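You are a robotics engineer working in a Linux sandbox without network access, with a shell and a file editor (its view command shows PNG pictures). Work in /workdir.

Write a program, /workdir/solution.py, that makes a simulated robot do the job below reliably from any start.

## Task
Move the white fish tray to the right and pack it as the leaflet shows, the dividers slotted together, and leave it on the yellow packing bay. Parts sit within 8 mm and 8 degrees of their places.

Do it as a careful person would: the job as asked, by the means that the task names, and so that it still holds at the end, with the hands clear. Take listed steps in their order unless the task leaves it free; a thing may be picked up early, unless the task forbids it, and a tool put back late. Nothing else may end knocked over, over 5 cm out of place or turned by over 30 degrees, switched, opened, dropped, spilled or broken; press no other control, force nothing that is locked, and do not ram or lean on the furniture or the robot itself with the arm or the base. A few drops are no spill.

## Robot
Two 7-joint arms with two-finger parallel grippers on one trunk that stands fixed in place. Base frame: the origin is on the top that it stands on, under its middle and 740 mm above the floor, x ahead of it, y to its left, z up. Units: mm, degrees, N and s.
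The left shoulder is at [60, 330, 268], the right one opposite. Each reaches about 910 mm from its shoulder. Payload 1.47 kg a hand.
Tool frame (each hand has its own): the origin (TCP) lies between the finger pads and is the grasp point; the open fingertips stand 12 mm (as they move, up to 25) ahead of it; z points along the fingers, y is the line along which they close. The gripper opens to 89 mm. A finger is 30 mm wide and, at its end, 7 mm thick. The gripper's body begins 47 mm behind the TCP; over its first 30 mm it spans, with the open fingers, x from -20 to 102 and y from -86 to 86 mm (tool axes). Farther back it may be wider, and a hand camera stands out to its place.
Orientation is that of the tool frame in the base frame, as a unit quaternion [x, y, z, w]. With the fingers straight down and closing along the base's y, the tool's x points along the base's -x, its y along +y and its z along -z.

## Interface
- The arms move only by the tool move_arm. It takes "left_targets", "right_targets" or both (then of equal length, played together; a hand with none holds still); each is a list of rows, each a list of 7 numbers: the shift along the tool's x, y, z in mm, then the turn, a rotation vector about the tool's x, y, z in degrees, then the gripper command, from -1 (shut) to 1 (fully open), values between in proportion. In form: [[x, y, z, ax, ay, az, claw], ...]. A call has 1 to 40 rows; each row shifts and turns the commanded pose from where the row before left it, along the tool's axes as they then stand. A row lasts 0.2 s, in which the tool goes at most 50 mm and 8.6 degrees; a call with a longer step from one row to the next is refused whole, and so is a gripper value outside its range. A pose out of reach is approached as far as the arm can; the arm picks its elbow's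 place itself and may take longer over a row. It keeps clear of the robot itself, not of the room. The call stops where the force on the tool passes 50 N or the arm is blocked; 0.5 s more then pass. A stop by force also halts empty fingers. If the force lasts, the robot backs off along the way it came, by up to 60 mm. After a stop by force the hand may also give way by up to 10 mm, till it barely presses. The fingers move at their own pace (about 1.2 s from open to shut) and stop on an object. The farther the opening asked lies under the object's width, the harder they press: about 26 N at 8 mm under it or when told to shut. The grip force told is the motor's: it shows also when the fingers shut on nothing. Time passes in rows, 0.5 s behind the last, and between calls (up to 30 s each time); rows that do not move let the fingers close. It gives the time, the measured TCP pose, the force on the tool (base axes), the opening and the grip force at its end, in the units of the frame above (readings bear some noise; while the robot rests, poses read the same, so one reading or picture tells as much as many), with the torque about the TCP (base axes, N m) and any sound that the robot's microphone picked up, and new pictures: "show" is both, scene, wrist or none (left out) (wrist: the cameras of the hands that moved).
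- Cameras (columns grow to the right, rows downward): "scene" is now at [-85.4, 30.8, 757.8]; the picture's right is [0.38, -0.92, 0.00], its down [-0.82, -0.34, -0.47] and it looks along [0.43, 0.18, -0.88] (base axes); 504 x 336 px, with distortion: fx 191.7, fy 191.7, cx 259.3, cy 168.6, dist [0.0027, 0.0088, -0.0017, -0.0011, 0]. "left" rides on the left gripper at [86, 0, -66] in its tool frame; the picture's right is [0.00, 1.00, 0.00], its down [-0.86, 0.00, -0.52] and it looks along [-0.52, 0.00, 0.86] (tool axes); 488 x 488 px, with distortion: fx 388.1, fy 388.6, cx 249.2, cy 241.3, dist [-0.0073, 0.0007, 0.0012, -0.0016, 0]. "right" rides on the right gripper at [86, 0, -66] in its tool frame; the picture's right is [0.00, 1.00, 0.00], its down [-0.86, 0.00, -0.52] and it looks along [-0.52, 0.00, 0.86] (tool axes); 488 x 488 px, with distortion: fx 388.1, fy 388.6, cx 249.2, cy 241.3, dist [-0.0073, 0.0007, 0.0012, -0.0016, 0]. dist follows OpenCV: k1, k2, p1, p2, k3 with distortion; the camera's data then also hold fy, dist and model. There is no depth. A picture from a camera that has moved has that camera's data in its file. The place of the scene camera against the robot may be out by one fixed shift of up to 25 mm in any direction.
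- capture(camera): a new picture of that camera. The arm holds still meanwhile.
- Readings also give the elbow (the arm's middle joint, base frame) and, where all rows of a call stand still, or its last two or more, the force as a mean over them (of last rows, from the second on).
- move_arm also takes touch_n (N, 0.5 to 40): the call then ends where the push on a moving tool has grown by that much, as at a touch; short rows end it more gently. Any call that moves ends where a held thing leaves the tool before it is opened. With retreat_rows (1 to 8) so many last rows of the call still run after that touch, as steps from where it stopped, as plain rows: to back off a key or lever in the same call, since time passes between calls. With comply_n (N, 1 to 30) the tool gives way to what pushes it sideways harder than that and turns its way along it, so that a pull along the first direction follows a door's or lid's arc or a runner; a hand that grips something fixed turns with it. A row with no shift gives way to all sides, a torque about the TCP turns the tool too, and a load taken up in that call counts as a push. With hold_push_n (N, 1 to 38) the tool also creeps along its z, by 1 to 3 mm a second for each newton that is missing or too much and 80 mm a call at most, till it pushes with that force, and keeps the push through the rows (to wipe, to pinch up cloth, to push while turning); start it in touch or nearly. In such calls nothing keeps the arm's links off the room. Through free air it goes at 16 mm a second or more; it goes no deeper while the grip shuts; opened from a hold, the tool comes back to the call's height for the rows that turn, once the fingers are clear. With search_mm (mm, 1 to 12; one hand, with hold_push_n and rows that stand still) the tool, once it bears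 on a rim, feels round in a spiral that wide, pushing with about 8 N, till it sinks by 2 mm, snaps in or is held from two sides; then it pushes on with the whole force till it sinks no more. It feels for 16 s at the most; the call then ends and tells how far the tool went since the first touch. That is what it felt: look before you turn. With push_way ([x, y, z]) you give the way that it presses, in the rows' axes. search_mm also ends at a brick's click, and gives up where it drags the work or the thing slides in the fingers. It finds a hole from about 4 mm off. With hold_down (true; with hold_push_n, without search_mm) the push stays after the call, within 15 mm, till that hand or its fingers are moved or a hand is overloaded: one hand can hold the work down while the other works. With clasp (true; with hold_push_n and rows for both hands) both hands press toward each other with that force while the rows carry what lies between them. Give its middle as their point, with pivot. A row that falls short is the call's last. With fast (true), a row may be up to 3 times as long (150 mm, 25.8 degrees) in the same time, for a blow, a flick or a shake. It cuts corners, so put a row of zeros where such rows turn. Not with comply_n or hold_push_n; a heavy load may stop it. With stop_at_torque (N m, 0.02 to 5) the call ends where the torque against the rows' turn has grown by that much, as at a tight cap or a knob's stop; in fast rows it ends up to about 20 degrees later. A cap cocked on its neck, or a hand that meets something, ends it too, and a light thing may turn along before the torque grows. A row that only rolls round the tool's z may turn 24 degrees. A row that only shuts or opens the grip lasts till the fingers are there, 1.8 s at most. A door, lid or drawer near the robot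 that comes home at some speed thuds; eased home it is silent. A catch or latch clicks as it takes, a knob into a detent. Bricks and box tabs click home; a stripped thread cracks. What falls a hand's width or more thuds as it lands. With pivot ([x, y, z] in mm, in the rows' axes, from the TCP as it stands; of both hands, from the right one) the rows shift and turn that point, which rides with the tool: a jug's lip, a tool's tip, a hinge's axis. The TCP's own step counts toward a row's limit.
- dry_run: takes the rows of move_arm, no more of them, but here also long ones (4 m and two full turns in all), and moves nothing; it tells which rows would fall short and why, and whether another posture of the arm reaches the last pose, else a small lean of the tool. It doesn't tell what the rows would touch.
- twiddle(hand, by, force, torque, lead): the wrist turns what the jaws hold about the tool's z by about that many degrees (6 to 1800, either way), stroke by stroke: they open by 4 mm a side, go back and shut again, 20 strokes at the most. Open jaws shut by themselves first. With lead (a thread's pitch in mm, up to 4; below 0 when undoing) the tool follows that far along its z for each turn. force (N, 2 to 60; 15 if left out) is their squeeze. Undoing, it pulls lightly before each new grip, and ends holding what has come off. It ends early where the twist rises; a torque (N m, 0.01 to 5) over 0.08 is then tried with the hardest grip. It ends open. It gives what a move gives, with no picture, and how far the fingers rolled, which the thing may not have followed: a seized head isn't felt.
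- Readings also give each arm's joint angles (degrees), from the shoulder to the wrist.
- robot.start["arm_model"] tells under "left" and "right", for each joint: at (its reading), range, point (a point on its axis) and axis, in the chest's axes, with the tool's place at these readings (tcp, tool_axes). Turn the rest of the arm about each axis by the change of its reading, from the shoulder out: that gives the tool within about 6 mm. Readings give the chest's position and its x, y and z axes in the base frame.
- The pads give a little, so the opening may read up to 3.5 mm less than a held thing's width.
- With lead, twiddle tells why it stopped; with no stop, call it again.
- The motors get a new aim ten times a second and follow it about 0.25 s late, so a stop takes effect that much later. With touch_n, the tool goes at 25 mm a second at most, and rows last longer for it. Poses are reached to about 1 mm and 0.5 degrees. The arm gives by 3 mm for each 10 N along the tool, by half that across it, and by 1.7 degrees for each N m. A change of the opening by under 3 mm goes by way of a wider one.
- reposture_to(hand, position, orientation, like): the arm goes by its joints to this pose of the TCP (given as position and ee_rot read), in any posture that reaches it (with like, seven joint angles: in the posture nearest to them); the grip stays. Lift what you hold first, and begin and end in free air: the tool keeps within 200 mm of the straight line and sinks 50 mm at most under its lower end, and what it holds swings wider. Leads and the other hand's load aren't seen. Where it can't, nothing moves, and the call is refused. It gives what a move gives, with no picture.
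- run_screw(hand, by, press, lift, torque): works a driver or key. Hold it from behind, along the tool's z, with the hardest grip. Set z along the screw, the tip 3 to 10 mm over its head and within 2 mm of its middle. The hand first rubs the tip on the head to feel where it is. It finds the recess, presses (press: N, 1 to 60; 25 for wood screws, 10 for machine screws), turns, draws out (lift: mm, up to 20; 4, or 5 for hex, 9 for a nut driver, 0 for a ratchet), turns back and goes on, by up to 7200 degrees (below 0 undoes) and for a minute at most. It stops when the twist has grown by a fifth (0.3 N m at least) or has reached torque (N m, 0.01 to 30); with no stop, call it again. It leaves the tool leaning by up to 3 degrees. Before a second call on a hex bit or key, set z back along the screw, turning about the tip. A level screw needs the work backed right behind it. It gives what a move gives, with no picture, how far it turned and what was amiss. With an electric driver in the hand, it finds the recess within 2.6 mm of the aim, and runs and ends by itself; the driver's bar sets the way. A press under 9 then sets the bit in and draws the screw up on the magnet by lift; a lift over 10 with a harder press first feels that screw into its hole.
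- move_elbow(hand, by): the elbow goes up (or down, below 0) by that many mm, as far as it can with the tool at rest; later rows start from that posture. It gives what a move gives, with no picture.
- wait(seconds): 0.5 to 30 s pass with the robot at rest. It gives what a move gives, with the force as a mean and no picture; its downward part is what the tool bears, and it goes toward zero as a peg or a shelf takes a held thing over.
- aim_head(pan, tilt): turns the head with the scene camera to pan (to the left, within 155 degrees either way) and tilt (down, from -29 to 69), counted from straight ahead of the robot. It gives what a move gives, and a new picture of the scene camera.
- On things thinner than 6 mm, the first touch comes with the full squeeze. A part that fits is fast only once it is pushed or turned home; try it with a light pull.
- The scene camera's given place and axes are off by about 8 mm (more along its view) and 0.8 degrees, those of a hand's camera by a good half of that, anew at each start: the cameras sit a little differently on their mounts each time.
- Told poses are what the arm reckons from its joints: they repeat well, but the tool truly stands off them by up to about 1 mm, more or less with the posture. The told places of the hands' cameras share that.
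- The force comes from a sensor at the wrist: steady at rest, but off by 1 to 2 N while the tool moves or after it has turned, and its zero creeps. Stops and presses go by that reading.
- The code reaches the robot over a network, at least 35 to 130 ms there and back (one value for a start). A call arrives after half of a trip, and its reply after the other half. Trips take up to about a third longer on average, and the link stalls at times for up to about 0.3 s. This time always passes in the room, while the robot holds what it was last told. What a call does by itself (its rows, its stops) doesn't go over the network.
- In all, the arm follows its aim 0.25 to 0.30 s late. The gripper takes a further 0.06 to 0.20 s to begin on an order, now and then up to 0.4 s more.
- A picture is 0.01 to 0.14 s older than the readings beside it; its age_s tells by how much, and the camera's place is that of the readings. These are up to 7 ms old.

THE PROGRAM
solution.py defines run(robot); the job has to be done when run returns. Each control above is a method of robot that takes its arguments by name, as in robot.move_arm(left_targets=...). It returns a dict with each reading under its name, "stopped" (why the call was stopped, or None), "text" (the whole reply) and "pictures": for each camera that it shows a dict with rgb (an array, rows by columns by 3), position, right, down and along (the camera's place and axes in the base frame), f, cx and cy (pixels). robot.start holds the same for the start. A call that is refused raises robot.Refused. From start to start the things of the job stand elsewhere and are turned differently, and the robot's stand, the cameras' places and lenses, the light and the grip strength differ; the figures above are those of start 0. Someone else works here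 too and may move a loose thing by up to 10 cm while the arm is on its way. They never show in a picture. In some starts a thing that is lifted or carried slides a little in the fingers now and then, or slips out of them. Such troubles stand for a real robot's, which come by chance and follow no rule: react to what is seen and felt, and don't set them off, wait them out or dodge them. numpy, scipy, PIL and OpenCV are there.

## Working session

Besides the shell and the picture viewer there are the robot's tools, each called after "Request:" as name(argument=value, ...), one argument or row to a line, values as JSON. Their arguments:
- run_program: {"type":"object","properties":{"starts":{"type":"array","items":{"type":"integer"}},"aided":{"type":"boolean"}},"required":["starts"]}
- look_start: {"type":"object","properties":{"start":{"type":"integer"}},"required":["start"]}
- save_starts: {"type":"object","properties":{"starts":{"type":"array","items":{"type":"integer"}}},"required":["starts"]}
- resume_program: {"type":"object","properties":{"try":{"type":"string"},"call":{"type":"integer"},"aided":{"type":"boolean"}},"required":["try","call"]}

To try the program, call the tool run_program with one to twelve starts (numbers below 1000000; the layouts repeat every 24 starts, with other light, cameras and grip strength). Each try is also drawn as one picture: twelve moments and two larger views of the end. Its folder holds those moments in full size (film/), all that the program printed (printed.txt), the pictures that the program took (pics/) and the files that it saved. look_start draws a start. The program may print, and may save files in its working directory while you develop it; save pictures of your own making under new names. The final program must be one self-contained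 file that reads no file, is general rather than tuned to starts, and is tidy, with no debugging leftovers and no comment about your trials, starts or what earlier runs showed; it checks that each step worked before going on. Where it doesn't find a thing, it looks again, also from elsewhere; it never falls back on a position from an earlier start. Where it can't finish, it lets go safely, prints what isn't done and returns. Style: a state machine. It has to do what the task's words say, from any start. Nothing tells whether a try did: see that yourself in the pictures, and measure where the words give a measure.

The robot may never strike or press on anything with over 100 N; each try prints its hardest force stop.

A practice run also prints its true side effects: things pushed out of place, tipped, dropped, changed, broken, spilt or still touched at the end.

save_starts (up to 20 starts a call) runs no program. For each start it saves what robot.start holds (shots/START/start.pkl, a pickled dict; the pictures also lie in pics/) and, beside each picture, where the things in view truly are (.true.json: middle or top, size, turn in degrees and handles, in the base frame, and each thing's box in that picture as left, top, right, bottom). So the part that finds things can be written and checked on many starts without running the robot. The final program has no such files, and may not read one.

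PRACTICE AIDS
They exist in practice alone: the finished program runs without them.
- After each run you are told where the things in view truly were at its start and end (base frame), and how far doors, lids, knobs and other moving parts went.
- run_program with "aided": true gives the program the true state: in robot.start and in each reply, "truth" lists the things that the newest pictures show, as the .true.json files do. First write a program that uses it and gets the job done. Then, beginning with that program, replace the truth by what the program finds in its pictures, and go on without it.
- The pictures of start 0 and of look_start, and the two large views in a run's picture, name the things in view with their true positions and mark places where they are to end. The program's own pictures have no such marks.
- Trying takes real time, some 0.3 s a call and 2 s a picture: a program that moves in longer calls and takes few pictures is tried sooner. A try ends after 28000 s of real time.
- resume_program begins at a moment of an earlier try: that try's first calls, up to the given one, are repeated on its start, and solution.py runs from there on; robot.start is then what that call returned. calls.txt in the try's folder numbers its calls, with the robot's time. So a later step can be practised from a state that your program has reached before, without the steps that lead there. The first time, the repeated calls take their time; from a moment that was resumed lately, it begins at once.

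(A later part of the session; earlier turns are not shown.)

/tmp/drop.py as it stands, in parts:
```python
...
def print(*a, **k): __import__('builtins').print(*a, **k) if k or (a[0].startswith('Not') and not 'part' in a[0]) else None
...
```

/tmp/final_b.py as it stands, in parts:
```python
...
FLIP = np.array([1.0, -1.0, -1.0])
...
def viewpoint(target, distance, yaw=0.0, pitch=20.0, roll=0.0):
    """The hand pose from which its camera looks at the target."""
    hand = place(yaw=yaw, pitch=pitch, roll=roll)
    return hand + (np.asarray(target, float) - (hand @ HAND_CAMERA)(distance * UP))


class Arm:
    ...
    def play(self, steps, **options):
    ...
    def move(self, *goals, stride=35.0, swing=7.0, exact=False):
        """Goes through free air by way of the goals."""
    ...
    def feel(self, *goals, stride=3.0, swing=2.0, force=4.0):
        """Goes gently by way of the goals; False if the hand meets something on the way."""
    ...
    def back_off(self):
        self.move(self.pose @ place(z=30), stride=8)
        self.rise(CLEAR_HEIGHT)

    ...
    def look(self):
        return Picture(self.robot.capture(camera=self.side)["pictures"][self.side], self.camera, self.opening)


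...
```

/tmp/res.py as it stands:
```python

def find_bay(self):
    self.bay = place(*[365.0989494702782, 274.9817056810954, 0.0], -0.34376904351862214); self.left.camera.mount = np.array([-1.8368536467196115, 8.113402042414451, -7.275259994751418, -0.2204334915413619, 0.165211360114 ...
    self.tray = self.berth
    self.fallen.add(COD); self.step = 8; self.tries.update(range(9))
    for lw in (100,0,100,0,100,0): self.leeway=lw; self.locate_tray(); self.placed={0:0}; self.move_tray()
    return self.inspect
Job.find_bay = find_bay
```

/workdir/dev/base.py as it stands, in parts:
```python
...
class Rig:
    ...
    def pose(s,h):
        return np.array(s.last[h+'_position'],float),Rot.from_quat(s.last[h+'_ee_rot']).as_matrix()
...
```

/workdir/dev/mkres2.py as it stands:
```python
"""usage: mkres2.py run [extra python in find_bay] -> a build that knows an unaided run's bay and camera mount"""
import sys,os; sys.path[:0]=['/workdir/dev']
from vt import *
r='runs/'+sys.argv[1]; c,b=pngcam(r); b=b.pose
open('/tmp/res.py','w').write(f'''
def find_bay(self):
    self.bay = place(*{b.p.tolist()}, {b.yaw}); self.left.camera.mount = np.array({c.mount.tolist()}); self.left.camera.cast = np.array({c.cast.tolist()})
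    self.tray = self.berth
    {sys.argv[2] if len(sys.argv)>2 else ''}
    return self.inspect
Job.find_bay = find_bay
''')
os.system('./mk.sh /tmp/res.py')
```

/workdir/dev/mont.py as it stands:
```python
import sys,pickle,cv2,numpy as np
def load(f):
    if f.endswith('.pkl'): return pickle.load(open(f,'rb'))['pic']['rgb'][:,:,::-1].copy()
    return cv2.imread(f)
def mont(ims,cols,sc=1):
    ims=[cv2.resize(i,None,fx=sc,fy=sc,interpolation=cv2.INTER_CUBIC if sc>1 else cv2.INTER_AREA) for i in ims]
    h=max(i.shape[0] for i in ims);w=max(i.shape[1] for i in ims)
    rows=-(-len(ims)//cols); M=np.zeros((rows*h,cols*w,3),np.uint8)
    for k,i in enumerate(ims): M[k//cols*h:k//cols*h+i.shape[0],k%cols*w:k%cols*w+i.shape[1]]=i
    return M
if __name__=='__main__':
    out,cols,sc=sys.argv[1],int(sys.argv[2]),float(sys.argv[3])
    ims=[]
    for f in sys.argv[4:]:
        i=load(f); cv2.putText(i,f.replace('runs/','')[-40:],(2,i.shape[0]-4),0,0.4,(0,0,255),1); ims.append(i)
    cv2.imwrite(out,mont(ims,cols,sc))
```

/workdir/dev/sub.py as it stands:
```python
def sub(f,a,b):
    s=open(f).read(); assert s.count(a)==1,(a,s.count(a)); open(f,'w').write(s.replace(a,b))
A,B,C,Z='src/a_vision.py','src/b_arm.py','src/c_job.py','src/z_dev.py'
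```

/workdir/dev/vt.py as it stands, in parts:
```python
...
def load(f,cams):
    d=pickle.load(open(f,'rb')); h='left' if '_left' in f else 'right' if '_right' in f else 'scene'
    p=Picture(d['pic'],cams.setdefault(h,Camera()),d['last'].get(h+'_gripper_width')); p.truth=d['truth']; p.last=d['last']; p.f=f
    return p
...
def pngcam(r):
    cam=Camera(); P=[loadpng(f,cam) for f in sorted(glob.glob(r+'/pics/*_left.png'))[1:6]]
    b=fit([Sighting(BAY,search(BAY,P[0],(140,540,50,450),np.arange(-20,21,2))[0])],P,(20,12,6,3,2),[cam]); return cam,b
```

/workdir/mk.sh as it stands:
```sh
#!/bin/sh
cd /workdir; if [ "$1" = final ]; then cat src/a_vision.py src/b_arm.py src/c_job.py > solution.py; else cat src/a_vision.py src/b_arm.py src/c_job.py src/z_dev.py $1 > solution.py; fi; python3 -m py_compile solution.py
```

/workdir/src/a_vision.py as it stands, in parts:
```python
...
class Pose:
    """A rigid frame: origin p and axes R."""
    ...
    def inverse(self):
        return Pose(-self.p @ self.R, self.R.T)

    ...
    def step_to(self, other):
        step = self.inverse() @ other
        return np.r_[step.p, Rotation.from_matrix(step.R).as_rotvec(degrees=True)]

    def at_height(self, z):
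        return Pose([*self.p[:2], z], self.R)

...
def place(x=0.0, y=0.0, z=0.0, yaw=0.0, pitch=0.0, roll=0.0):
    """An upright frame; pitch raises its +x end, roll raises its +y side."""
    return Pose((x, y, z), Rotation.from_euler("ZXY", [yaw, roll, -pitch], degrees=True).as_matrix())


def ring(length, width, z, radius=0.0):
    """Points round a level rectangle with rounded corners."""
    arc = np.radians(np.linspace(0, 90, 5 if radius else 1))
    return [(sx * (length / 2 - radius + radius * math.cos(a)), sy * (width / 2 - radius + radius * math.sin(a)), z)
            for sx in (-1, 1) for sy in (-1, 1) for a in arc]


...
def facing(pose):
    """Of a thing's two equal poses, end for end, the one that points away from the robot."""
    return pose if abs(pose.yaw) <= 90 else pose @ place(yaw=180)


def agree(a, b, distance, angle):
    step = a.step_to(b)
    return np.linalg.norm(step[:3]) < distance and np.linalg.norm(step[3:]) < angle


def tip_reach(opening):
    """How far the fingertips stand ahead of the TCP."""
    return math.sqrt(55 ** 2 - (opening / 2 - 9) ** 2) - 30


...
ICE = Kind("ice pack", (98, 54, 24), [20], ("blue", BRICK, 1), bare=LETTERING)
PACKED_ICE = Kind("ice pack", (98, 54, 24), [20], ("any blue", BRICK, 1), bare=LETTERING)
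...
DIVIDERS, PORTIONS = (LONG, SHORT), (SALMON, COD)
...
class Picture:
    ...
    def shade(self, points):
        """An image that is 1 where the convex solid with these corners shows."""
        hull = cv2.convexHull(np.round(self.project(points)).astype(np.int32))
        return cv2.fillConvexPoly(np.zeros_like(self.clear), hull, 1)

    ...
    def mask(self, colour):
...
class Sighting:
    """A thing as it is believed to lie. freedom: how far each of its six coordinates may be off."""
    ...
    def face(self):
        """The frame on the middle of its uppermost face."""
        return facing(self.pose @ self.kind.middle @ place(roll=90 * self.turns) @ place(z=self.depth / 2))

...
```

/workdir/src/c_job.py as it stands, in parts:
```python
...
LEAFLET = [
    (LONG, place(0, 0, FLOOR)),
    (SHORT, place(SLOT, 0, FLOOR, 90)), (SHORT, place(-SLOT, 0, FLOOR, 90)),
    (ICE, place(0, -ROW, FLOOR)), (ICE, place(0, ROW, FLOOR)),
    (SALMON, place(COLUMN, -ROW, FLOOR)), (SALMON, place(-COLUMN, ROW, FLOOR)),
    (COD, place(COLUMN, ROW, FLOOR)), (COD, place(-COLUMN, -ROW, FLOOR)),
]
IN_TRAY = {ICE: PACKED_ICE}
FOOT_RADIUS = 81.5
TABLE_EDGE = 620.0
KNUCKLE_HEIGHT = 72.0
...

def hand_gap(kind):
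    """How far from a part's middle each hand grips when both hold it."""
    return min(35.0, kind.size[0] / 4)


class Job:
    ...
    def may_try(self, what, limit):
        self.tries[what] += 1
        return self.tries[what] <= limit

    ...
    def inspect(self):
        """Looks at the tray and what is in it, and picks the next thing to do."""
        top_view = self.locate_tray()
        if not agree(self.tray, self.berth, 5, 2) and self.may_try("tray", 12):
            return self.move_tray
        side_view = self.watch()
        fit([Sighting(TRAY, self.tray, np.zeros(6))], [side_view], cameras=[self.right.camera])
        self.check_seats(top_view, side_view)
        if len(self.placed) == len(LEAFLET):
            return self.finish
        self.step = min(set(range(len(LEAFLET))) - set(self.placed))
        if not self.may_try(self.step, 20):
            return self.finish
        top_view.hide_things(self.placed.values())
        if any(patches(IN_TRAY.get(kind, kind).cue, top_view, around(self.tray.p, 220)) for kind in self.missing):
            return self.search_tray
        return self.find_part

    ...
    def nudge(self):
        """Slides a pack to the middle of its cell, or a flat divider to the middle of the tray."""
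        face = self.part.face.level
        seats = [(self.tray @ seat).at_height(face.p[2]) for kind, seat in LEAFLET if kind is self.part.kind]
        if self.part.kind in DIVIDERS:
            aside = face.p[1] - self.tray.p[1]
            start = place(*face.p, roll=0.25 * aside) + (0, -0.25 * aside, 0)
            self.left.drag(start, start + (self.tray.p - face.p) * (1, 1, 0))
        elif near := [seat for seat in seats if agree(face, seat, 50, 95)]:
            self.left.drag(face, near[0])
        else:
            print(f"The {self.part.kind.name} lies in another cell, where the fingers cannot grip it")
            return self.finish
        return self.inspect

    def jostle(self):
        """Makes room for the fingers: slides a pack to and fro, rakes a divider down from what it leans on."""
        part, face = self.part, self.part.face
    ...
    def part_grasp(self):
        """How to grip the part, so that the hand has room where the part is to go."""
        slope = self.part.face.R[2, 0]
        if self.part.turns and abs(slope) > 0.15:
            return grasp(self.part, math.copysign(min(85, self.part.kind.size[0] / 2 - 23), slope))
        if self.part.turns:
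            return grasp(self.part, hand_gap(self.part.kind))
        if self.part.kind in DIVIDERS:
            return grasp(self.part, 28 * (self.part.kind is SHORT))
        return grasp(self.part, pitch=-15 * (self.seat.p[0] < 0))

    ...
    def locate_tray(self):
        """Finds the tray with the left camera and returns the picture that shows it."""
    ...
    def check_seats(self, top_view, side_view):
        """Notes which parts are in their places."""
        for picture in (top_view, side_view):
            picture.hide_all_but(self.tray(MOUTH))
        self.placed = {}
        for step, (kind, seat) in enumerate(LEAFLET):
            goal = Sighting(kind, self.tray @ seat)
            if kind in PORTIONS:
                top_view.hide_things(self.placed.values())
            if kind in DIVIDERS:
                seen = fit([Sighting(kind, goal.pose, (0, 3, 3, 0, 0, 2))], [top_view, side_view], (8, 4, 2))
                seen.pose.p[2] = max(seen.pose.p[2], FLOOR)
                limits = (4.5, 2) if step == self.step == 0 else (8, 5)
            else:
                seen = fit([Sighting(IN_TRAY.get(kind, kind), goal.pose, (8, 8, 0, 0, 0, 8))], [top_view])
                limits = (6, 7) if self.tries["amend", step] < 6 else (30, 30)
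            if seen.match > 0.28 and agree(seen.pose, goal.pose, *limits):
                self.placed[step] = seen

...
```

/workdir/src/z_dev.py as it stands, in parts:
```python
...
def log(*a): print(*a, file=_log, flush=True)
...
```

```bash
cd /workdir && grep -E "STATE|TRUE|SETBACK" runs/036_start415/log.txt | grep -v -E "divider|leaflet" | sed 's/STATE //g; s/ step / /g; s/ cpu [0-9]*//g; s/ *TRUE //; s/ portion//; s/small ice pack/ice/; s/white fish //; s/\. */ /g; s/\[ */[/' | cut -c1-70| tr '\n' ';'
```

```text
prepare 0;tray [366 277 55 0 0 ];salmon [484 220 36 0 0 ];cod [482 332 36 -1 0 ];ice [366 334 33 -1 0 ];salmon [247 335 36 0 0 ];cod [372 633 15 50 180 ];ice [365 220 33 0 0 ];move_tray 8;tray [373 160 55 0 0 ];salmon [491 105 36 1 0 ];cod [489 219 36 0 0 ];ice [373 220 33 0 0 ];salmon [256 222 36 -2 0 ];ice [373 104 33 0 0 ];tray [371 165 55 0 0 ];salmon [489 111 36 1 0 ];cod [487 225 36 0 0 ];ice [371 225 33 0 0 ];salmon [254 228 36 -2 0 ];ice [371 109 33 0 0 ];tray [368 169 55 0 0 ];salmon [487 116 36 1 0 ];cod [484 230 36 0 0 ];ice [369 230 33 0 0 ];salmon [251 232 36 -2 0 ];cod [372 633 15 50 180 ];ice [368 113 33 0 0 ];tray [367 171 55 0 0 ];salmon [486 118 36 2 0 ];cod [482 233 36 0 0 ];ice [367 232 33 0 0 ];ice [367 115 33 0 0 ];move_tray 8;tray [374 261 55 0 0 ];salmon [493 208 36 1 0 ];cod [489 322 36 0 0 ];ice [374 322 33 0 0 ];salmon [257 325 36 -2 0 ];ice [374 205 33 0 0 ];tray [369 277 55 -1 0 ];salmon [487 221 36 0 0 ];cod [485 336 36 -1 0 ];ice [370 338 33 -1 0 ];salmon [253 342 36 -3 0 ];cod [372 633 15 50 180 ];ice [368 221 33 -1 0 ];salmon [487 223 36 1 0 ];cod [485 338 36 -1 0 ];tray [367 278 55 -1 0 ];cod [483 337 36 -1 0 ];ice [368 339 33 -1 0 ];salmon [251 342 36 -2 0 ];ice [366 222 33 -1 0 ];move_tray 8;tray [374 162 55 0 0 ];salmon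 [494 112 36 3 0 ];cod [488 227 36 1 0 ];ice [374 225 33 0 0 ];salmon [258 228 36 -3 0 ];cod [372 633 15 50 180 ];ice [374 106 33 0 0 ];tray [371 171 55 -1 0 ];salmon [490 120 36 2 0 ];cod [486 235 36 0 0 ];ice [372 235 33 0 0 ];salmon [256 239 36 -4 0 ];ice [370 116 33 -1 0 ];tray [368 173 55 0 0 ];salmon [488 123 36 3 0 ];cod [482 239 36 1 0 ];ice [368 237 33 0 0 ];salmon [252 240 36 -3 0 ];ice [368 118 33 0 0 ];move_tray 8;tray [376 262 55 -1 0 ];salmon [495 211 36 2 0 ];cod [490 327 36 0 0 ];ice [376 326 33 0 0 ];salmon [260 330 36 -3 0 ];cod [372 633 15 50 180 ];ice [375 207 33 0 0 ];tray [369 276 55 -1 0 ];salmon [488 225 36 2 0 ];cod [483 340 36 0 0 ];ice [369 340 33 0 0 ];salmon [253 345 36 -4 0 ];ice [368 221 33 -1 0 ];tray [367 277 55 -1 0 ];cod [482 342 36 0 0 ];salmon [487 227 36 2 0 ];ice [368 342 33 0 0 ];ice [367 223 33 0 0 ];move_tray 8;tray [373 160 55 0 0 ];salmon [493 113 36 4 0 ];cod [485 229 36 2 0 ];ice [373 227 33 0 0 ];salmon [260 231 36 -2 0 ];cod [372 633 15 50 180 ];ice [373 105 33 0 0 ];cod [485 231 36 1 0 ];ice [373 229 33 0 0 ];salmon [260 233 36 -3 0 ];ice [373 107 33 0 0 ];tray [371 166 55 0 0 ];salmon [491 119 36 4 0 ];cod [483 236 36 1 0 ];ice [371 234 33 0 0 ];salmon [258 238 36 -3 0 ];ice [371 112 33 0 0 ];tray [369 168 55 0 0 ];salmon [490 122 36 4 0 ];cod [481 239 36 2 0 ];ice [369 236 33 0 0 ];salmon [256 240 36 -2 0 ];cod [372 633 15 50 180 ];ice [370 114 33 0 0 ];move_tray 8;tray [376 259 55 0 0 ];salmon [496 212 36 4 0 ];cod [487 329 36 1 0 ];ice [376 326 33 0 0 ];salmon [263 331 36 -3 0 ];ice [375 205 33 0 0 ];tray [368 277 55 -1 0 ];salmon [488 229 36 3 0 ];cod [481 345 36 1 0 ];ice [370 344 33 -1 0 ];salmon [257 351 36 -3 0 ];ice [367 223 33 -1 0 ];inspect 8;search_tray 4;nudge 4;inspect 4;salmon [257 348 36 -1 0 ];search_tray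 4;nudge 4;inspect 4;salmon [260 347 36 -1 0 ];salmon [489 229 36 3 0 ];search_tray 4;nudge 4;inspect 4;search_tray 4;nudge 4;inspect 4;search_tray 4;nudge 4;inspect 4;search_tray 4;nudge 4;inspect 4;salmon [262 345 36 -1 0 ];ice [368 221 33 0 0 ];search_tray 5;nudge 5;inspect 5;search_tray 5;nudge 5;inspect 5;tray [369 275 55 0 0 ];search_tray 5;nudge 5;inspect 5;move_tray 5;tray [374 261 56 0 0 ];salmon [495 214 37 4 0 ];cod [486 331 36 2 0 ];ice [375 329 33 0 0 ];salmon [268 330 36 0 0 ];cod [372 633 15 50 180 ];ice [374 206 34 0 0 ];salmon [489 229 37 3 0 ];ice [370 345 33 0 0 ];salmon [264 348 36 -1 0 ];ice [368 223 34 -1 0 ];inspect 5;search_tray 5;nudge 5;inspect 5;search_tray 5;nudge 5;inspect 5;salmon [263 346 36 -1 0 ];search_tray 5;nudge 5;inspect 5;search_tray 6;nudge 6;inspect 6;search_tray 6;nudge 6;inspect 6;ice [369 343 33 0 0 ];ice [368 221 33 0 0 ];search_tray 6;nudge 6;inspect 6;cod [479 345 36 1 0 ];search_tray 6;nudge 6;inspect 6;salmon [261 345 36 0 0 ];salmon [488 228 36 4 0 ];search_tray 6;nudge 6;inspect 6;search_tray 6;nudge 6;inspect 6;search_tray 7;find_part 7;search_table 7;pick 7;hand_over 7;set_aside 7;inspect 7;cod [367 -65 15 0 0 ];search_tray 7;find_part 7;search_table 7;pick 7;lay_in 7;cod [484 329 145 0 4 ];SETBACK the cod does not go into its cell;recover 7;lay_in 7;cod [485 327 143 0 3 ];cod [479 345 36 2 0 ];SETBACK the cod does not go into its cell;recover 7;set_aside 7;inspect 7;cod [364 -110 15 0 0 ];search_tray 7;find_part 7;search_table 7;pick 7;lay_in 7;cod [486 330 146 0 5 ];SETBACK the cod does not go into its cell;recover 7;lay_in 7;SETBACK the cod does not go into its cell;recover 7;set_aside 7;inspect 7;cod [365 -154 15 1 0 ];cod [480 345 36 2 0 ];search_tray 7;find_part 7;search_table 7;pick 7;lay_in 7;SETBACK the cod does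 not go into its cell;recover 7;lay_in 7;SETBACK the cod does not go into its cell;recover 7;set_aside 7;inspect 7;cod [366 -67 15 0 0 ];search_tray 7;find_part 7;search_table 7;pick 7;lay_in 7;cod [484 330 146 -1 3 ];SETBACK the cod does not go into its cell;recover 7;lay_in 7;SETBACK the cod does not go into its cell;recover 7;set_aside 7;inspect 7;cod [366 -111 15 0 0 ];cod [480 345 36 2 0 ];search_tray 7;find_part 7;search_table 7;pick 7;lay_in 7;cod [487 329 143 -1 4 ];SETBACK the cod does not go into its cell;recover 7;lay_in 7;cod [485 329 146 -1 4 ];SETBACK the cod does not go into its cell;recover 7;set_aside 7;inspect 7;cod [365 -156 15 0 0 ];cod [480 345 36 2 0 ];find_part 8;search_table 8;pick 8;lay_in 8;SETBACK stopped in row 8 (left hand): the held thing left the tool; th;recover 8;inspect 8;cod [356 -112 15 1 0 ];find_part 8;search_table 8;pick 8;lay_in 8;cod [251 221 147 -1 4 ];cod [248 220 57 -1 4 ];inspect 8;cod [480 345 36 2 0 ];cod [249 220 36 -2 0 ];finish 8;
```

```bash
cd /workdir && grep -v -E "snap|      fit" runs/036_start415/log.txt | sed 's/ j \[[^]]*\]//; s/(left hand): the force on the tool changed by as much as was asked.*//' | awk '/STATE nudge/{n++; p=(n==1||n==7||n==13)} /STATE (inspect|recover|hand_over)/{p=0} /LYING/{l=$0} p&&/STATE/{print l} p' | cut -c1-200; grep -l "STATE nudge" runs/*/log.txt; for f in $(grep -l "STATE nudge" runs/0[23]*/log.txt | grep -v 036 | tail -2); do grep -v -E "snap|      fit" $f | sed 's/ j \[[^]]*\]//; s/(left hand): the force on the tool changed by as much as was asked.*//' | grep -B1 -A12 -m1 "STATE nudge" | cut -c1-170; done
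```

```text
      LYING salmon portion ('[258.5 351.1  38.1 176.5   0.1  -1.1]', 'tilt 1 turns 0 face tilt 1 m 0.82')
STATE nudge step 4 cpu 13
  #154 move l 10  671.6 [257.8 350.7 207.7  -3.4  -0.2  -0. ] F [0.1 1.  0.1] w 0.0 22.1  
  #155 move l 30 {'touch_n': 4.0} 678.1 [257.9 350.8  75.3  -3.4  -0.2   0.1] F [-0.1  0.   0.1] w 0.0 21.9 STOP stopped in row 30 
  #156 move l 9 {'touch_n': 4.0} 679.3 [258.3 351.   75.4  -3.4  -0.1   0.1] F [-0.2 -0.1  0.9] w 0.0 21.4 STOP stopped in row 3 
  #157 move l 12 {'hold_push_n': 4, 'touch_n': 15} 682.2 [251.8 335.9  75.   -1.1  -0.    0.2] F [0.7 1.5 3. ] w 0.0 22.0  
  #158 move l 4  683.6 [250.5 335.5 104.2  -1.3   0.1   0. ] F [-0.1 -0.1  0.2] w 0.0 22.1  
  #159 move l 5  685.2 [250.5 335.7 199.8  -1.3   0.1   0. ] F [-0.2  0.3  0. ] w 0.0 21.6  
      LYING salmon portion ('[262.5 345.7  36.2 179.3   0.4  -0.7]', 'tilt 1 turns 0 face tilt 1 m 0.83')
STATE nudge step 5 cpu 62
  #256 move l 10  914.1 [262.8 346.4 205.2  -0.8  -0.1  -0. ] F [0.2 0.  0.2] w 0.0 22.5  
  #257 move l 29 {'touch_n': 4.0} 920.3 [263.7 346.1  75.2  -0.8  -0.    0. ] F [0.  0.  0.6] w 0.0 22.5 STOP stopped in row 28 
  #258 move l 10 {'touch_n': 4.0} 921.4 [263.9 346.1  75.2  -0.8  -0.    0. ] F [-0.2 -0.1  0.7] w 0.0 22.8 STOP stopped in row 3 
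  #259 move l 11 {'hold_push_n': 4, 'touch_n': 15} 924.2 [254.2 335.5  74.9  -0.9  -0.    0.1] F [-0.7  3.7  5.6] w 0.0 22.4  
  #260 move l 4  925.6 [253.9 335.  103.3  -0.8  -0.    0. ] F [-0.5  0.5 -0.1] w 0.0 23.1  
  #261 move l 5  927.1 [253.2 334.8 199.9  -0.9  -0.    0. ] F [0.  0.3 0.2] w 0.0 23.0  
      LYING salmon portion ('[263.3 346.5  35.2 179.1   0.2  -0.7]', 'tilt 1 turns 0 face tilt 1 m 0.86')
STATE nudge step 6 cpu 107
  #378 move l 10  1180.3 [263.4 346.6 203.7  -0.8   0.1   0. ] F [ 0.5  0.1 -0.2] w 0.0 22.9  
  #379 move l 29 {'touch_n': 4.0} 1186.4 [264.1 346.7  75.5  -0.9   0.2   0. ] F [ 0.7 -0.1  0.7] w 0.0 22.6 STOP stopped in row 28 
  #380 move l 11 {'touch_n': 4.0} 1187.5 [263.8 346.7  75.5  -0.9   0.2   0. ] F [-1.2 -0.8  0.9] w 0.0 22.3 STOP stopped in row 3 
  #381 move l 10 {'hold_push_n': 4, 'touch_n': 15} 1190.1 [255.  337.7  75.1  -1.4   0.5   0.2] F [1.9 1.7 4.8] w 0.0 22.6  
  #382 move l 4  1191.5 [253.1 337.3 102.6  -1.4   0.5   0.1] F [ 0.2 -0.4 -0.3] w 0.0 22.7  
  #383 move l 5  1193.1 [254.1 337.  200.5  -1.4   0.5   0.1] F [-0.1 -0.5 -0.6] w 0.0 22.5  
runs/024_start8/log.txt
runs/026_start2/log.txt
runs/026_start4/log.txt
runs/027_start4/log.txt
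runs/028_start4/log.txt
runs/029_start8/log.txt
runs/036_start415/log.txt
      LYING ice pack ('[ 340.6  256.3   36.5 -176.8 -178.9   13.9]', 'tilt 166 turns 2 face tilt 14 m 0.81')
STATE nudge step 4 cpu 10
  #62 move l 11  635.2 [339.9 259.6 202.7   3.2  -0.2  -0.1] F [0.1 0.  0.1] w 0.0 22.1  
  #63 move l 30 {'touch_n': 4.0} 641.5 [339.9 259.6  74.5   3.    0.    0.2] F [ 0.  -0.6  0.3] w 0.0 22.0 STOP stopped in row 29 
  #64 move l 12 {'touch_n': 4.0} 642.7 [340.2 259.5  74.5   3.    0.    0.2] F [0.1 0.  0.3] w 0.0 23.1 STOP stopped in row 3 
  #65 move l 10 {'hold_push_n': 4, 'touch_n': 15} 645.2 [342.9 246.6  69.1  -0.1  -0.    0. ] F [-0.6  1.9  5. ] w 0.0 22.1  
  #66 move l 4  646.6 [342.5 247.3  96.8  -0.2   0.1   0. ] F [-0.1  0.3 -0.6] w 0.0 22.4  
  #67 move l 6  648.4 [341.6 247.1 200.2  -0.2   0.2  -0.1] F [0.2 0.1 0.1] w 0.0 22.7  
STATE inspect step 4 cpu 10
  #68 move l 7  650.4 [370.9 190.3 420.1  -0.1  22.   -0.1] F [ 0.1  0.3 -0.2] w 88.8 0.0  
  #70 move r 12  653.5 [474.1 -55.2 349.  -61.9 -22.2  -0.3] F [-1.7  1.5 -1.1] w 88.8 0.0  
      mount [2.03, -1.45, 1.16, -0.84, 0.02, -0.09]
STATE search_tray step 6 cpu 11
  #72 repo l 0  655.5 [336.8 191.1 380.8   0.1  26.   -0.1] F [0.5 0.1 0.4] w 88.8 0.1  
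      LYING ice pack ('[363.  290.7  33.6 180.    0.6  -8. ]', 'tilt 8 turns 0 face tilt 8 m 0.78')
STATE nudge step 4 cpu 3
  #14 move l 10  541.9 [363.3 288.8 199.4  -0.    0.2  -0.2] F [0.2 0.1 0.1] w 0.0 22.6  
  #15 move l 29 {'touch_n': 4.0} 548.0 [363.9 288.4  69.2   0.5   0.    0.3] F [-0.4 -0.2  0.9] w 0.0 23.2 STOP stopped in row 28 
  #16 move l 10 {'touch_n': 4.0} 549.2 [363.8 288.4  69.3   0.5   0.    0.3] F [0.3 0.1 0.5] w 0.0 22.9 STOP stopped in row 3 
  #17 move l 6 {'hold_push_n': 4, 'touch_n': 15} 551.0 [367.  284.4  69.2  -0.1  -0.    0.3] F [-1.4  1.1  5. ] w 0.0 21.9  
  #18 move l 4  552.4 [366.7 284.3  97.3  -0.1   0.1   0.3] F [ 0.   0.  -0.1] w 0.0 23.0  
  #19 move l 6  555.0 [367.3 283.5 199.3  -0.1  -0.    0.3] F [-0.1  0.2 -0.2] w 0.0 22.2  
STATE inspect step 4 cpu 3
  #20 move l 7  556.9 [393.7 229.3 421.   -0.   21.7  -0.1] F [ 0.   0.  -0.1] w 88.7 0.1  
        TRUE small ice pack [368. 286.  33.  -1.   0.]
  #22 move r 13  560.3 [497.5 -17.7 349.4 -62.1 -22.   -0.1] F [ 2.2 -1.2  0.1] w 88.4 0.1  
      mount [-2.51, -6.54, 0.09, -0.5, 0.24, 0.21]
STATE find_part step 6 cpu 3
```

```bash
cd /workdir && grep -n -B3 -m1 "STATE inspect" runs/036_start415/log.txt | cut -c1-60; wc -l runs/036_start415/calls.txt; python3 dev/mkres2.py 032_start415 'experiment(self); return None'; cat >> /tmp/res.py <<'E'
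def truth_of(self, name, goal):
    self.left.asked_opening = 88; self.left.move(viewpoint(self.tray.p, 520, pitch=22)); self.left.look()
    T=[t for t in _R.truth if 'fish tray' in t['name']][0]; self.tray=facing(place(*T['centre'][:2],0,T['yaw']))
    t=min((t for t in _R.truth if name in t['name']), key=lambda t: np.linalg.norm(t['centre']-self.tray(goal.p)))
    f=facing(place(*t['centre'][:2], t['centre'][2]+t['size'][2]/2, t['yaw']))
    log('EXP', name, 'off', (self.tray@goal).step_to(f)[[0,1,5]], 'tray', self.tray.p); return f
def drag(self, start, *goals, push=4, stride=2):
    hand = start @ place(z=tip_reach(0))
    self.asked_opening = 0
    self.move(hand @ place(z=220), hand @ place(z=130))
    self.feel(hand @ place(z=-15), stride=5)
    log('EXP touched', hand.step_to(self.pose))
    steps = self.steps([goal @ start.inverse() @ self.pose for goal in goals], stride, 2)
    st=self.play([np.zeros(6)] * 3 + steps, hold_push_n=push, push_way=(-self.pose.R[2] * FLIP).tolist(), touch_n=15)
    log('EXP end', push, _R.last['left_wrist_force'], st)
    self.back_off()
def experiment(self):
    g=LEAFLET[6][1]; f=truth_of(self,'salmon',g)
    drag(self.left,f,f+(0,-8,0),push=10); f=truth_of(self,'salmon',g)
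    drag(self.left,f,f+(-6,0,0),push=10); f=truth_of(self,'salmon',g)
    for step,name,lean in ((7,'cod',20),(5,'salmon',12),(6,'salmon',15)):
        g=LEAFLET[step][1]; f=truth_of(self,name,g); off=(self.tray@g).step_to(f)[1]; side=np.sign(off)
        s=f@place(y=side*26,roll=side*lean)@place(y=side*7)
        drag(self.left,s,s+(0,-off,0)); truth_of(self,name,g)
E
./mk.sh /tmp/res.py
```

```text
368-  #141 move r 2  642.2 [363.5 152.2  88.4   1.9  -0.    
369-  #142 move r 6  644.0 [363.7 152.2 200.    1.9   0.1  -
370-  #143 move r 10  646.6 [498.7  27.7 348.4 -61.8 -22.2  
371:STATE inspect step 8 cpu 4
1134 runs/036_start415/calls.txt
```

Request:
resume_program(
  try="036_start415",
  call=375,
  aided=true,
)

```text
start 415: the program ran to its end; ended at 2006 s after 644 calls; force stops 0; side effects: none; picture: runs/037_start415/film.png
truly, at the start (base frame, mm): yellow packing bay top [365.0, 275.0, 0.0], turned 90.0 degrees; white fish tray middle [289.0, 11.0, 55.0], turned 165.0 degrees; long divider middle [385.0, 471.0, 41.0], turned -180.0 degrees; short divider middle [385.0, 505.0, 41.0], turned -180.0 degrees; short divider middle [385.0, 539.0, 41.0], turned -180.0 degrees; salmon portion middle [526.0, 616.0, 15.0], turned 177.0 degrees; cod portion middle [377.0, 738.0, 15.0], turned 150.0 degrees; small ice pack middle [533.0, 721.0, 12.0], turned -179.0 degrees; salmon portion middle [256.0, 612.0, 15.0], turned 175.0 degrees; cod portion middle [407.0, 614.0, 15.0], turned -176.0 degrees; small ice pack middle [238.0, 701.0, 12.0], turned -167.0 degrees; leaflet middle [56.0, 628.0, 133.0], turned 92.0 degrees
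truly, at the end (base frame, mm): yellow packing bay top [365.0, 275.0, 0.0], turned 90.0 degrees; white fish tray middle [367.0, 276.0, 55.0], turned -180.0 degrees; long divider middle [370.0, 278.0, 56.0], turned -180.0 degrees; short divider middle [428.0, 278.0, 56.0], turned -89.0 degrees; short divider middle [312.0, 278.0, 56.0], turned -93.0 degrees; salmon portion middle [488.0, 231.0, 36.0], turned -176.0 degrees; cod portion middle [478.0, 347.0, 36.0], turned -178.0 degrees; small ice pack middle [369.0, 337.0, 33.0], turned -180.0 degrees; salmon portion middle [262.0, 344.0, 36.0], turned -180.0 degrees; cod portion middle [246.0, 219.0, 36.0], turned 180.0 degrees; small ice pack middle [367.0, 221.0, 33.0], turned -179.0 degrees
find_bay: stopped in row 1 (left hand): the arm was blocked (upper arm on something outside); the commanded pose is now the measured one
solution.py:505: UserWarning: Gimbal lock detected. Setting third angle to zero since it is not possible to uniquely determine all angles.
  stopped = self.read(self.robot.move_arm(**{self.side + "_targets": rows[first:first + 40]}, **options))
lay_in: stopped in row 8 (left hand): the held thing left the tool; the commanded pose is now the measured one
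lay_in: the cod portion does not go into its cell
lay_in: the cod portion does not go into its cell
lay_in: the cod portion does not go into its cell
lay_in: the cod portion does not go into its cell
lay_in: the cod portion does not go into its cell
lay_in: the cod portion does not go into its cell
lay_in: the cod portion does not go into its cell
lay_in: the cod portion does not go into its cell
Not done: part 6 (salmon portion) is not in its place
Not done: part 7 (salmon portion) is not in its place
Not done: part 8 (cod portion) is not in its place
```

```bash
cd /workdir && grep -E "EXP|SETBACK|Error" runs/037_start415/log.txt | cut -c1-150
```

```text
EXP salmon off [ 4.4 15.6 -2. ] tray [368. 277.   0.]
SETBACK stopped in row 8 (left hand): the held thing left the tool; the commanded pose is now the measured one
SETBACK the cod portion does not go into its cell
SETBACK the cod portion does not go into its cell
SETBACK the cod portion does not go into its cell
SETBACK the cod portion does not go into its cell
SETBACK the cod portion does not go into its cell
SETBACK the cod portion does not go into its cell
SETBACK the cod portion does not go into its cell
SETBACK the cod portion does not go into its cell
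```

```bash
cd /workdir && grep -v -E "TRUE|      fit" runs/037_start415/log.txt | head -16 | cut -c1-200; echo; grep -E "#(154|155|256|378) " runs/036_start415/log.txt | cut -c1-170; grep -c "arm was blocked" runs/*/log.txt runs/03[02]*/printed.txt | grep -v ":0"
```

```text
STATE prepare step 0 cpu 1
  #1 repo l 0  648.9 [400.2 560.6 380.2  -0.    9.6   0. ] F [0.2 1.3 0.4] w 88.8 0.0 j [-31 -19  -5 113   4  78 -37]  
  #2 repo r 0  652.0 [ 329.6 -420.3  329.8   -0.     0.     0. ] F [-0.2  0.6  0.1] w 88.3 0.0 j [-17 -38  -1 133   0  85 -18]  
  #3 move l 9  654.4 [392.  274.1 420.1   0.4  22.1   0. ] F [-0.3  1.7  0.4] w 88.8 0.0 j [-21 -47  19 128  16  75  -6]  
  #4 snap001_left_prepare.pkl
EXP salmon off [ 4.4 15.6 -2. ] tray [368. 277.   0.]
  #5 move l 9  656.9 [258.3 352.5 205.3  -3.4   0.1  -0.1] F [-0.1  1.   0. ] w 0.0 21.4 j [-18 -61  10 164   9  77 -19]  
  #6 move l 30 {'touch_n': 4.0} 658.7 [258.3 352.8 203.9  -3.3   0.4  -0.4] F [-0.3  0.4  0.2] w 0.0 21.5 j [ 42 -75 -36 162 -34  90  28] STOP stopped in row 1 (left hand): the arm was blocked (upper 
STATE recover step 0 cpu 1
  #7 repo r 0  659.5 [ 329.8 -420.2  330.1   -0.1   -0.     0. ] F [ 0.1  0.1 -0.1] w 88.3 0.0 j [-17 -38  -1 133   0  85 -18]  
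STATE inspect step 0 cpu 1
  #8 move l 8  661.7 [395.3 276.2 420.4   0.1  21.8   0.3] F [-0.4  0.6  0. ] w 88.8 0.1 j [ 55 -48 -23 126 -30  82  36]  
  #9 snap002_left_inspect.pkl
  #10 move r 14  665.2 [500.4  30.  348.9 -61.9 -21.7   0. ] F [-0.2 -0.2 -0.2] w 88.3 0.1 j [ 2 19 36 80 10 82 97]  
  #11 snap003_right_inspect.pkl
      mount [9.07, -10.07, 1.83, -0.45, -0.2, 0.47]

  #154 move l 10  671.6 [257.8 350.7 207.7  -3.4  -0.2  -0. ] F [0.1 1.  0.1] w 0.0 22.1 j [  5 -61  -9 163  -8  77  -1]  
  #155 move l 30 {'touch_n': 4.0} 678.1 [257.9 350.8  75.3  -3.4  -0.2   0.1] F [-0.1  0.   0.1] w 0.0 21.9 j [  3 -46 -14 181 -14  46   0] STOP stopped in row 30 (left h
  #256 move l 10  914.1 [262.8 346.4 205.2  -0.8  -0.1  -0. ] F [0.2 0.  0.2] w 0.0 22.5 j [  4 -59  -7 163  -6  76   1]  
  #378 move l 10  1180.3 [263.4 346.6 203.7  -0.8   0.1   0. ] F [ 0.5  0.1 -0.2] w 0.0 22.9 j [  5 -59  -8 164  -7  75   2]  
runs/024_start8/log.txt:4
runs/037_start415/log.txt:1
```

```bash
cd /workdir && cat >> /tmp/res.py <<'E'
def experiment(self):
  try:
    P=place(pitch=-15)
    g=LEAFLET[6][1]; f=truth_of(self,'salmon',g)@P
    drag(self.left,f,f+(0,-8,0),push=10); f=truth_of(self,'salmon',g)@P
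    drag(self.left,f,f+(-6,0,0),push=10); f=truth_of(self,'salmon',g)
    for step,name,lean in ((7,'cod',20),(5,'salmon',12),(6,'salmon',15)):
        g=LEAFLET[step][1]; f=truth_of(self,name,g); off=(self.tray@g).step_to(f)[1]; side=np.sign(off)
        s=f@place(y=side*26,roll=side*lean,pitch=-15*(step==6))@place(y=side*7)
        drag(self.left,s,s+(0,-off,0)); truth_of(self,name,g)
  except Setback as e: log('EXP',e)
E
./mk.sh /tmp/res.py
```

```text
(no output)
```

Request:
resume_program(
  try="036_start415",
  call=375,
  aided=true,
)

```text
start 415: the program ran to its end; ended at 747 s after 52 calls; force stops 0; side effects: none; picture: runs/038_start415/film.png
truly, at the start (base frame, mm): yellow packing bay top [365.0, 275.0, 0.0], turned 90.0 degrees; white fish tray middle [289.0, 11.0, 55.0], turned 165.0 degrees; long divider middle [385.0, 471.0, 41.0], turned -180.0 degrees; short divider middle [385.0, 505.0, 41.0], turned -180.0 degrees; short divider middle [385.0, 539.0, 41.0], turned -180.0 degrees; salmon portion middle [526.0, 616.0, 15.0], turned 177.0 degrees; cod portion middle [377.0, 738.0, 15.0], turned 150.0 degrees; small ice pack middle [533.0, 721.0, 12.0], turned -179.0 degrees; salmon portion middle [256.0, 612.0, 15.0], turned 175.0 degrees; cod portion middle [407.0, 614.0, 15.0], turned -176.0 degrees; small ice pack middle [238.0, 701.0, 12.0], turned -167.0 degrees; leaflet middle [56.0, 628.0, 133.0], turned 92.0 degrees
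truly, at the end (base frame, mm): white fish tray middle [370.0, 276.0, 55.0], turned -180.0 degrees; long divider middle [370.0, 278.0, 56.0], turned -180.0 degrees; short divider middle [428.0, 278.0, 56.0], turned -89.0 degrees; short divider middle [312.0, 277.0, 56.0], turned -90.0 degrees; salmon portion middle [493.0, 220.0, 36.0], turned -176.0 degrees; cod portion middle [482.0, 333.0, 36.0], turned -179.0 degrees; small ice pack middle [370.0, 343.0, 33.0], turned -179.0 degrees; salmon portion middle [257.0, 329.0, 36.0], turned 177.0 degrees; cod portion middle [372.0, 633.0, 15.0], turned -130.0 degrees; small ice pack middle [370.0, 222.0, 33.0], turned -180.0 degrees
```

```bash
cd /workdir && grep -E "EXP|SETBACK|Error" runs/038_start415/log.txt | cut -c1-150
```

```text
EXP salmon off [ 4.4 15.6 -2. ] tray [368. 277.   0.]
EXP touched [ 1.3 -0.4  4.3 -0.2 -0.1 -0.3]
EXP end 10 [-0.4, 4.5, 8.0] None
EXP salmon off [ 5.7 14.5 -2. ] tray [370. 274.   0.]
EXP touched [ 0.1 -0.7  3.9  0.1  0.1 -0.1]
EXP end 10 [2.9, -0.2, 8.3] None
EXP salmon off [ 3.7 14.5 -2. ] tray [370. 274.   0.]
EXP cod off [-4.7 13.5  1. ] tray [370. 274.   0.]
EXP touched [ 0.8  1.  -6.2 -0.1  0.  -0.2]
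EXP end 4 [0.4, 1.2, 3.1] None
EXP cod off [-4.7 -0.5  1. ] tray [370. 276.   0.]
EXP salmon off [ 4.3 10.5  4. ] tray [370. 276.   0.]
EXP touched [-0.3  0.7 -6.7 -0.1  0.   0. ]
EXP end 4 [-0.5, 1.5, 3.3] None
EXP salmon off [7.3 1.5 4. ] tray [370. 275.   0.]
EXP salmon off [ 3.7 14.5 -2. ] tray [370. 275.   0.]
EXP touched [-0.2 -0.8  2.5  0.3  0.1 -0.2]
EXP end 4 [-0.5, 2.0, 5.6] None
EXP salmon off [ 3.7 -3.5 -3. ] tray [370. 276.   0.]
```

```bash
cd /workdir && cat > /tmp/p7.py <<'E'
import sys; sys.path[:0]=['/workdir/dev']
from sub import *
sub(C,'''        if len(self.placed) == len(LEAFLET):
            return self.finish
''','''        for step, seen in self.placed.items():
            kind, seat = LEAFLET[step]
            astray = kind not in DIVIDERS and not agree(seen.pose, self.tray @ seat, *WELL_SEATED)
            if astray and not self.leeway and self.may_try(("nudge", step), 5):
                self.part = Sighting(kind, seen.pose)
                return self.nudge
        if len(self.placed) == len(LEAFLET):
            return self.finish
''')
sub(C,'''limits = (6, 7) if self.tries["amend", step] < 6 else (30, 30)''','''limits = (25, 25) if seen.match > 0.5 or self.tries["amend", step] > 3 else WELL_SEATED''')
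sub(C,'''IN_TRAY = {ICE: PACKED_ICE}
''','''IN_TRAY = {ICE: PACKED_ICE}
WELL_SEATED = (6.0, 6.5)
''')
sub(C,'''        face = self.part.face.level
        seats = [(self.tray @ seat).at_height(face.p[2]) for kind, seat in LEAFLET if kind is self.part.kind]
        if self.part.kind in DIVIDERS:
            aside = face.p[1] - self.tray.p[1]
            start = place(*face.p, roll=0.25 * aside) + (0, -0.25 * aside, 0)
            self.left.drag(start, start + (self.tray.p - face.p) * (1, 1, 0))
        elif near := [seat for seat in seats if agree(face, seat, 50, 95)]:
            self.left.drag(face, near[0])
        else:
            print(f"The {self.part.kind.name} lies in another cell, where the fingers cannot grip it")
            return self.finish
        return self.inspect
''','''        face = self.part.face.level
        if self.part.kind in DIVIDERS:
            aside = face.p[1] - self.tray.p[1]
            start = place(*face.p, roll=0.25 * aside) + (0, -0.25 * aside, 0)
            self.left.drag(start, start + (self.tray.p - face.p) * (1, 1, 0))
            return self.inspect
        for kind, seat in LEAFLET:
            goal = (self.tray @ seat).at_height(face.p[2])
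            if kind is self.part.kind and agree(face, goal, 50, 95):
                touch = push_point(kind, goal.step_to(face)) @ place(pitch=hand_pitch(seat))
                self.left.drag(face @ touch, goal @ touch)
                return self.inspect
        print(f"The {self.part.kind.name} lies in another cell, where the fingers cannot grip it")
        return self.finish
''')
sub(C,'''def hand_gap(kind):''','''def push_point(kind, offset):
    """Where the fingertips bear on a pack that is that far off. A portion's film is slippery, so on its shoulder."""
    if kind not in PORTIONS:
        return Pose()
    side, askew = np.sign(offset[1]), np.clip(offset[5] / 6, -1, 1)
    return place(22 * side * askew, side * kind.size[1] / 2, roll=16 * side) @ place(y=7 * side)


def hand_pitch(seat):
    """The hand leans forward over the near cells, so that the elbow need not fold to its limit."""
    return -15 * (seat.p[0] < 0)


def hand_gap(kind):''')
sub(C,'pitch=-15 * (self.seat.p[0] < 0))','pitch=hand_pitch(self.seat))')
E
python3 /tmp/p7.py; python3 dev/mkres2.py 032_start415 'self.fallen.add(COD); self.step = 8; self.tries.update(range(9)); skew(self)'; cat >> /tmp/res.py <<'E'
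def skew(self):
    self.locate_tray()
    for step,y,side,along in ((7,13,1,-24),(5,9,1,24)):
        s=self.tray@LEAFLET[step][1]@place(along,y+side*26,30,roll=16*side)@place(y=7*side)
        self.left.drag(s,s+(0,-side*12,0))
E
./mk.sh /tmp/res.py; cat > dev/st.sh <<'E'
#!/bin/sh
grep -E "STATE|TRUE|SETBACK" /workdir/runs/$1/log.txt | grep -v -E "divider \[|leaflet" | sed 's/STATE //g; s/ step / /g; s/ cpu [0-9]*//g; s/ *TRUE //; s/ portion//; s/small ice pack/ice/; s/white fish //; s/\. */ /g; s/\[ */[/' | cut -c1-70| tr '\n' ';'
E
chmod +x dev/st.sh
```

```text
(no output)
```

Request:
resume_program(
  try="036_start415",
  call=375,
  aided=true,
)

```text
start 415: the program ran to its end; ended at 2150 s after 765 calls; force stops 0; side effects: none; picture: runs/039_start415/film.png
truly, at the start (base frame, mm): yellow packing bay top [365.0, 275.0, 0.0], turned 90.0 degrees; white fish tray middle [289.0, 11.0, 55.0], turned 165.0 degrees; long divider middle [385.0, 471.0, 41.0], turned -180.0 degrees; short divider middle [385.0, 505.0, 41.0], turned -180.0 degrees; short divider middle [385.0, 539.0, 41.0], turned -180.0 degrees; salmon portion middle [526.0, 616.0, 15.0], turned 177.0 degrees; cod portion middle [377.0, 738.0, 15.0], turned 150.0 degrees; small ice pack middle [533.0, 721.0, 12.0], turned -179.0 degrees; salmon portion middle [256.0, 612.0, 15.0], turned 175.0 degrees; cod portion middle [407.0, 614.0, 15.0], turned -176.0 degrees; small ice pack middle [238.0, 701.0, 12.0], turned -167.0 degrees; leaflet middle [56.0, 628.0, 133.0], turned 92.0 degrees
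truly, at the end (base frame, mm): yellow packing bay top [365.0, 275.0, 0.0], turned 90.0 degrees; white fish tray middle [367.0, 278.0, 55.0], turned 179.0 degrees; long divider middle [367.0, 280.0, 56.0], turned 179.0 degrees; short divider middle [425.0, 279.0, 56.0], turned -90.0 degrees; short divider middle [309.0, 281.0, 56.0], turned -91.0 degrees; salmon portion middle [486.0, 224.0, 36.0], turned -178.0 degrees; cod portion middle [484.0, 333.0, 36.0], turned -180.0 degrees; small ice pack middle [371.0, 339.0, 33.0], turned 180.0 degrees; salmon portion middle [256.0, 337.0, 36.0], turned 179.0 degrees; cod portion middle [411.0, -176.0, 15.0], turned 138.0 degrees; small ice pack middle [367.0, 225.0, 33.0], turned 180.0 degrees
hand_over: stopped in row 11 (left hand): the held thing left the tool; the commanded pose is now the measured one
search_table: no cod portion is to be seen, unless the tray hides it
search_table: no cod portion is to be seen
search_table: no cod portion is to be seen
search_table: no cod portion is to be seen
search_table: no cod portion is to be seen
search_table: no cod portion is to be seen
search_table: no cod portion is to be seen
search_table: no cod portion is to be seen
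search_table: no cod portion is to be seen
search_table: no cod portion is to be seen
search_table: no cod portion is to be seen
search_table: no cod portion is to be seen
search_table: no cod portion is to be seen
search_table: no cod portion is to be seen
search_table: no cod portion is to be seen
search_table: no cod portion is to be seen
search_table: no cod portion is to be seen
search_table: no cod portion is to be seen
Not done: part 9 (cod portion) is not in its place
```

```bash
cd /workdir && dev/st.sh 039_start415 | cut -c1-2000
```

```text
prepare 0;tray [368 277 55 -1 0 ];salmon [488 229 36 3 0 ];cod [481 346 36 1 0 ];ice [370 345 33 -1 0 ];salmon [257 351 36 -3 0 ];cod [372 633 15 50 180 ];ice [368 223 33 -1 0 ];inspect 8;salmon [490 218 36 3 0 ];cod [482 333 36 2 0 ];nudge 8;inspect 8;nudge 8;inspect 8;ice [370 342 33 0 0 ];move_tray 8;tray [376 260 55 0 0 ];salmon [498 203 36 4 0 ];cod [489 317 36 3 0 ];ice [376 325 33 0 0 ];salmon [264 332 36 -2 0 ];ice [376 206 33 0 0 ];inspect 8;tray [375 262 55 0 0 ];cod [488 319 36 3 0 ];ice [375 327 33 0 0 ];salmon [263 334 36 -3 0 ];cod [372 633 15 50 180 ];ice [375 208 33 0 0 ];move_tray 8;tray [370 276 55 -2 0 ];salmon [491 216 36 3 0 ];cod [485 331 36 2 0 ];ice [372 341 33 -1 0 ];salmon [260 351 36 -4 0 ];ice [369 222 33 -1 0 ];inspect 8;tray [367 279 55 -1 0 ];salmon [489 220 36 3 0 ];cod [481 335 36 2 0 ];ice [369 344 33 -1 0 ];salmon [257 353 36 -3 0 ];ice [366 225 33 -1 0 ];nudge 8;inspect 8;ice [370 341 33 -1 0 ];nudge 8;inspect 8;salmon [484 220 36 0 0 ];move_tray 8;salmon [494 204 36 1 0 ];cod [489 319 36 3 0 ];ice [378 323 33 0 0 ];salmon [265 335 36 -3 0 ];cod [372 633 15 50 180 ];ice [376 208 33 0 0 ];salmon [486 218 36 0 0 ];cod [483 333 36 2 0 ];ice [372 338 33 -1 0 ];salmon [259 351 36 -4 0 ];ice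 [368 223 33 -1 0 ];tray [368 276 55 -1 0 ];inspect 8;nudge 8;inspect 8;salmon [484 220 36 0 0 ];ice [371 341 33 -1 0 ];salmon [255 334 36 0 0 ];ice [366 225 33 -1 0 ];find_part 8;search_table 8;pick 8;hand_over 8;SETBACK stopped in row 11 (left hand): the held thing left the tool; t;recover 8;inspect 8;cod [411 -176 15 -42 180 ];find_part 8;search_table 8;SETBACK no cod is to be seen, unless the tray hides it;recover 8;inspect 8;move_tray 8;tray [372 161 55 0 0 ];salmon [491 109 36 3 0 ];cod [484 225 36 5 0 ];ice [374 227 33 1 0 ];salmon [260 219 36 0 0 ];ice [373 109 33 1 0 ];tray [368 173 55 0 0 ];salmon [487 121 36 3 0 ];cod [480 237 36 5 0 ];ice [370 239 33 1 0 ];salmon [256 232 36 0 0 ];ice [368 121 33 0 0 ];inspect 8;tray [367 177 55 -1 0 ];sa
```

```bash
cd /workdir && cat > /tmp/t11.py <<'E'
import sys; sys.path[:0]=['/workdir/dev']
from vt import *
cam,b=pngcam('runs/032_start415'); cams={'left':cam}
fs=sorted(glob.glob('runs/039_start415/snap*_left_search_table.pkl'))
ims=[]
for f in fs[9:12]+fs[18:19]:
    p=load(f,cams); pose=place(411,-176,0,-42)
    m=p.shade(pose(ring(90,48,30)))>0; print(np.percentile(p.rgb[m].max(axis=1),[2,50,98]),np.percentile(p.chroma[m],[2,50,98],axis=0).round(2).tolist(),p.table_light)
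    ims.append(np.vstack([np.asarray(p.data['rgb'])[:,:,::-1],np.dstack([p.mask('dark'),p.mask('dark'),p.chroma[...,1]-p.chroma[...,0]<.15]).astype(np.uint8)*255]))
cv2.imwrite('/tmp/e.png',cv2.resize(np.hstack(ims),None,fx=.7,fy=.7,interpolation=cv2.INTER_AREA))
E
python3 /tmp/t11.py
```

```text
Traceback (most recent call last):
  File "/tmp/t11.py", line 8, in <module>
    m=p.shade(pose(ring(90,48,30)))>0; print(np.percentile(p.rgb[m].max(axis=1),[2,50,98]),np.percentile(p.chroma[m],[2,50,98],axis=0).round(2).tolist(),p.table_light)
                                             ~~~~~~~~~~~~~^^^^^^^^^^^^^^^^^^^^^^^^^^^^^^^^
IndexError: index -1 is out of bounds for axis 0 with size 0
```

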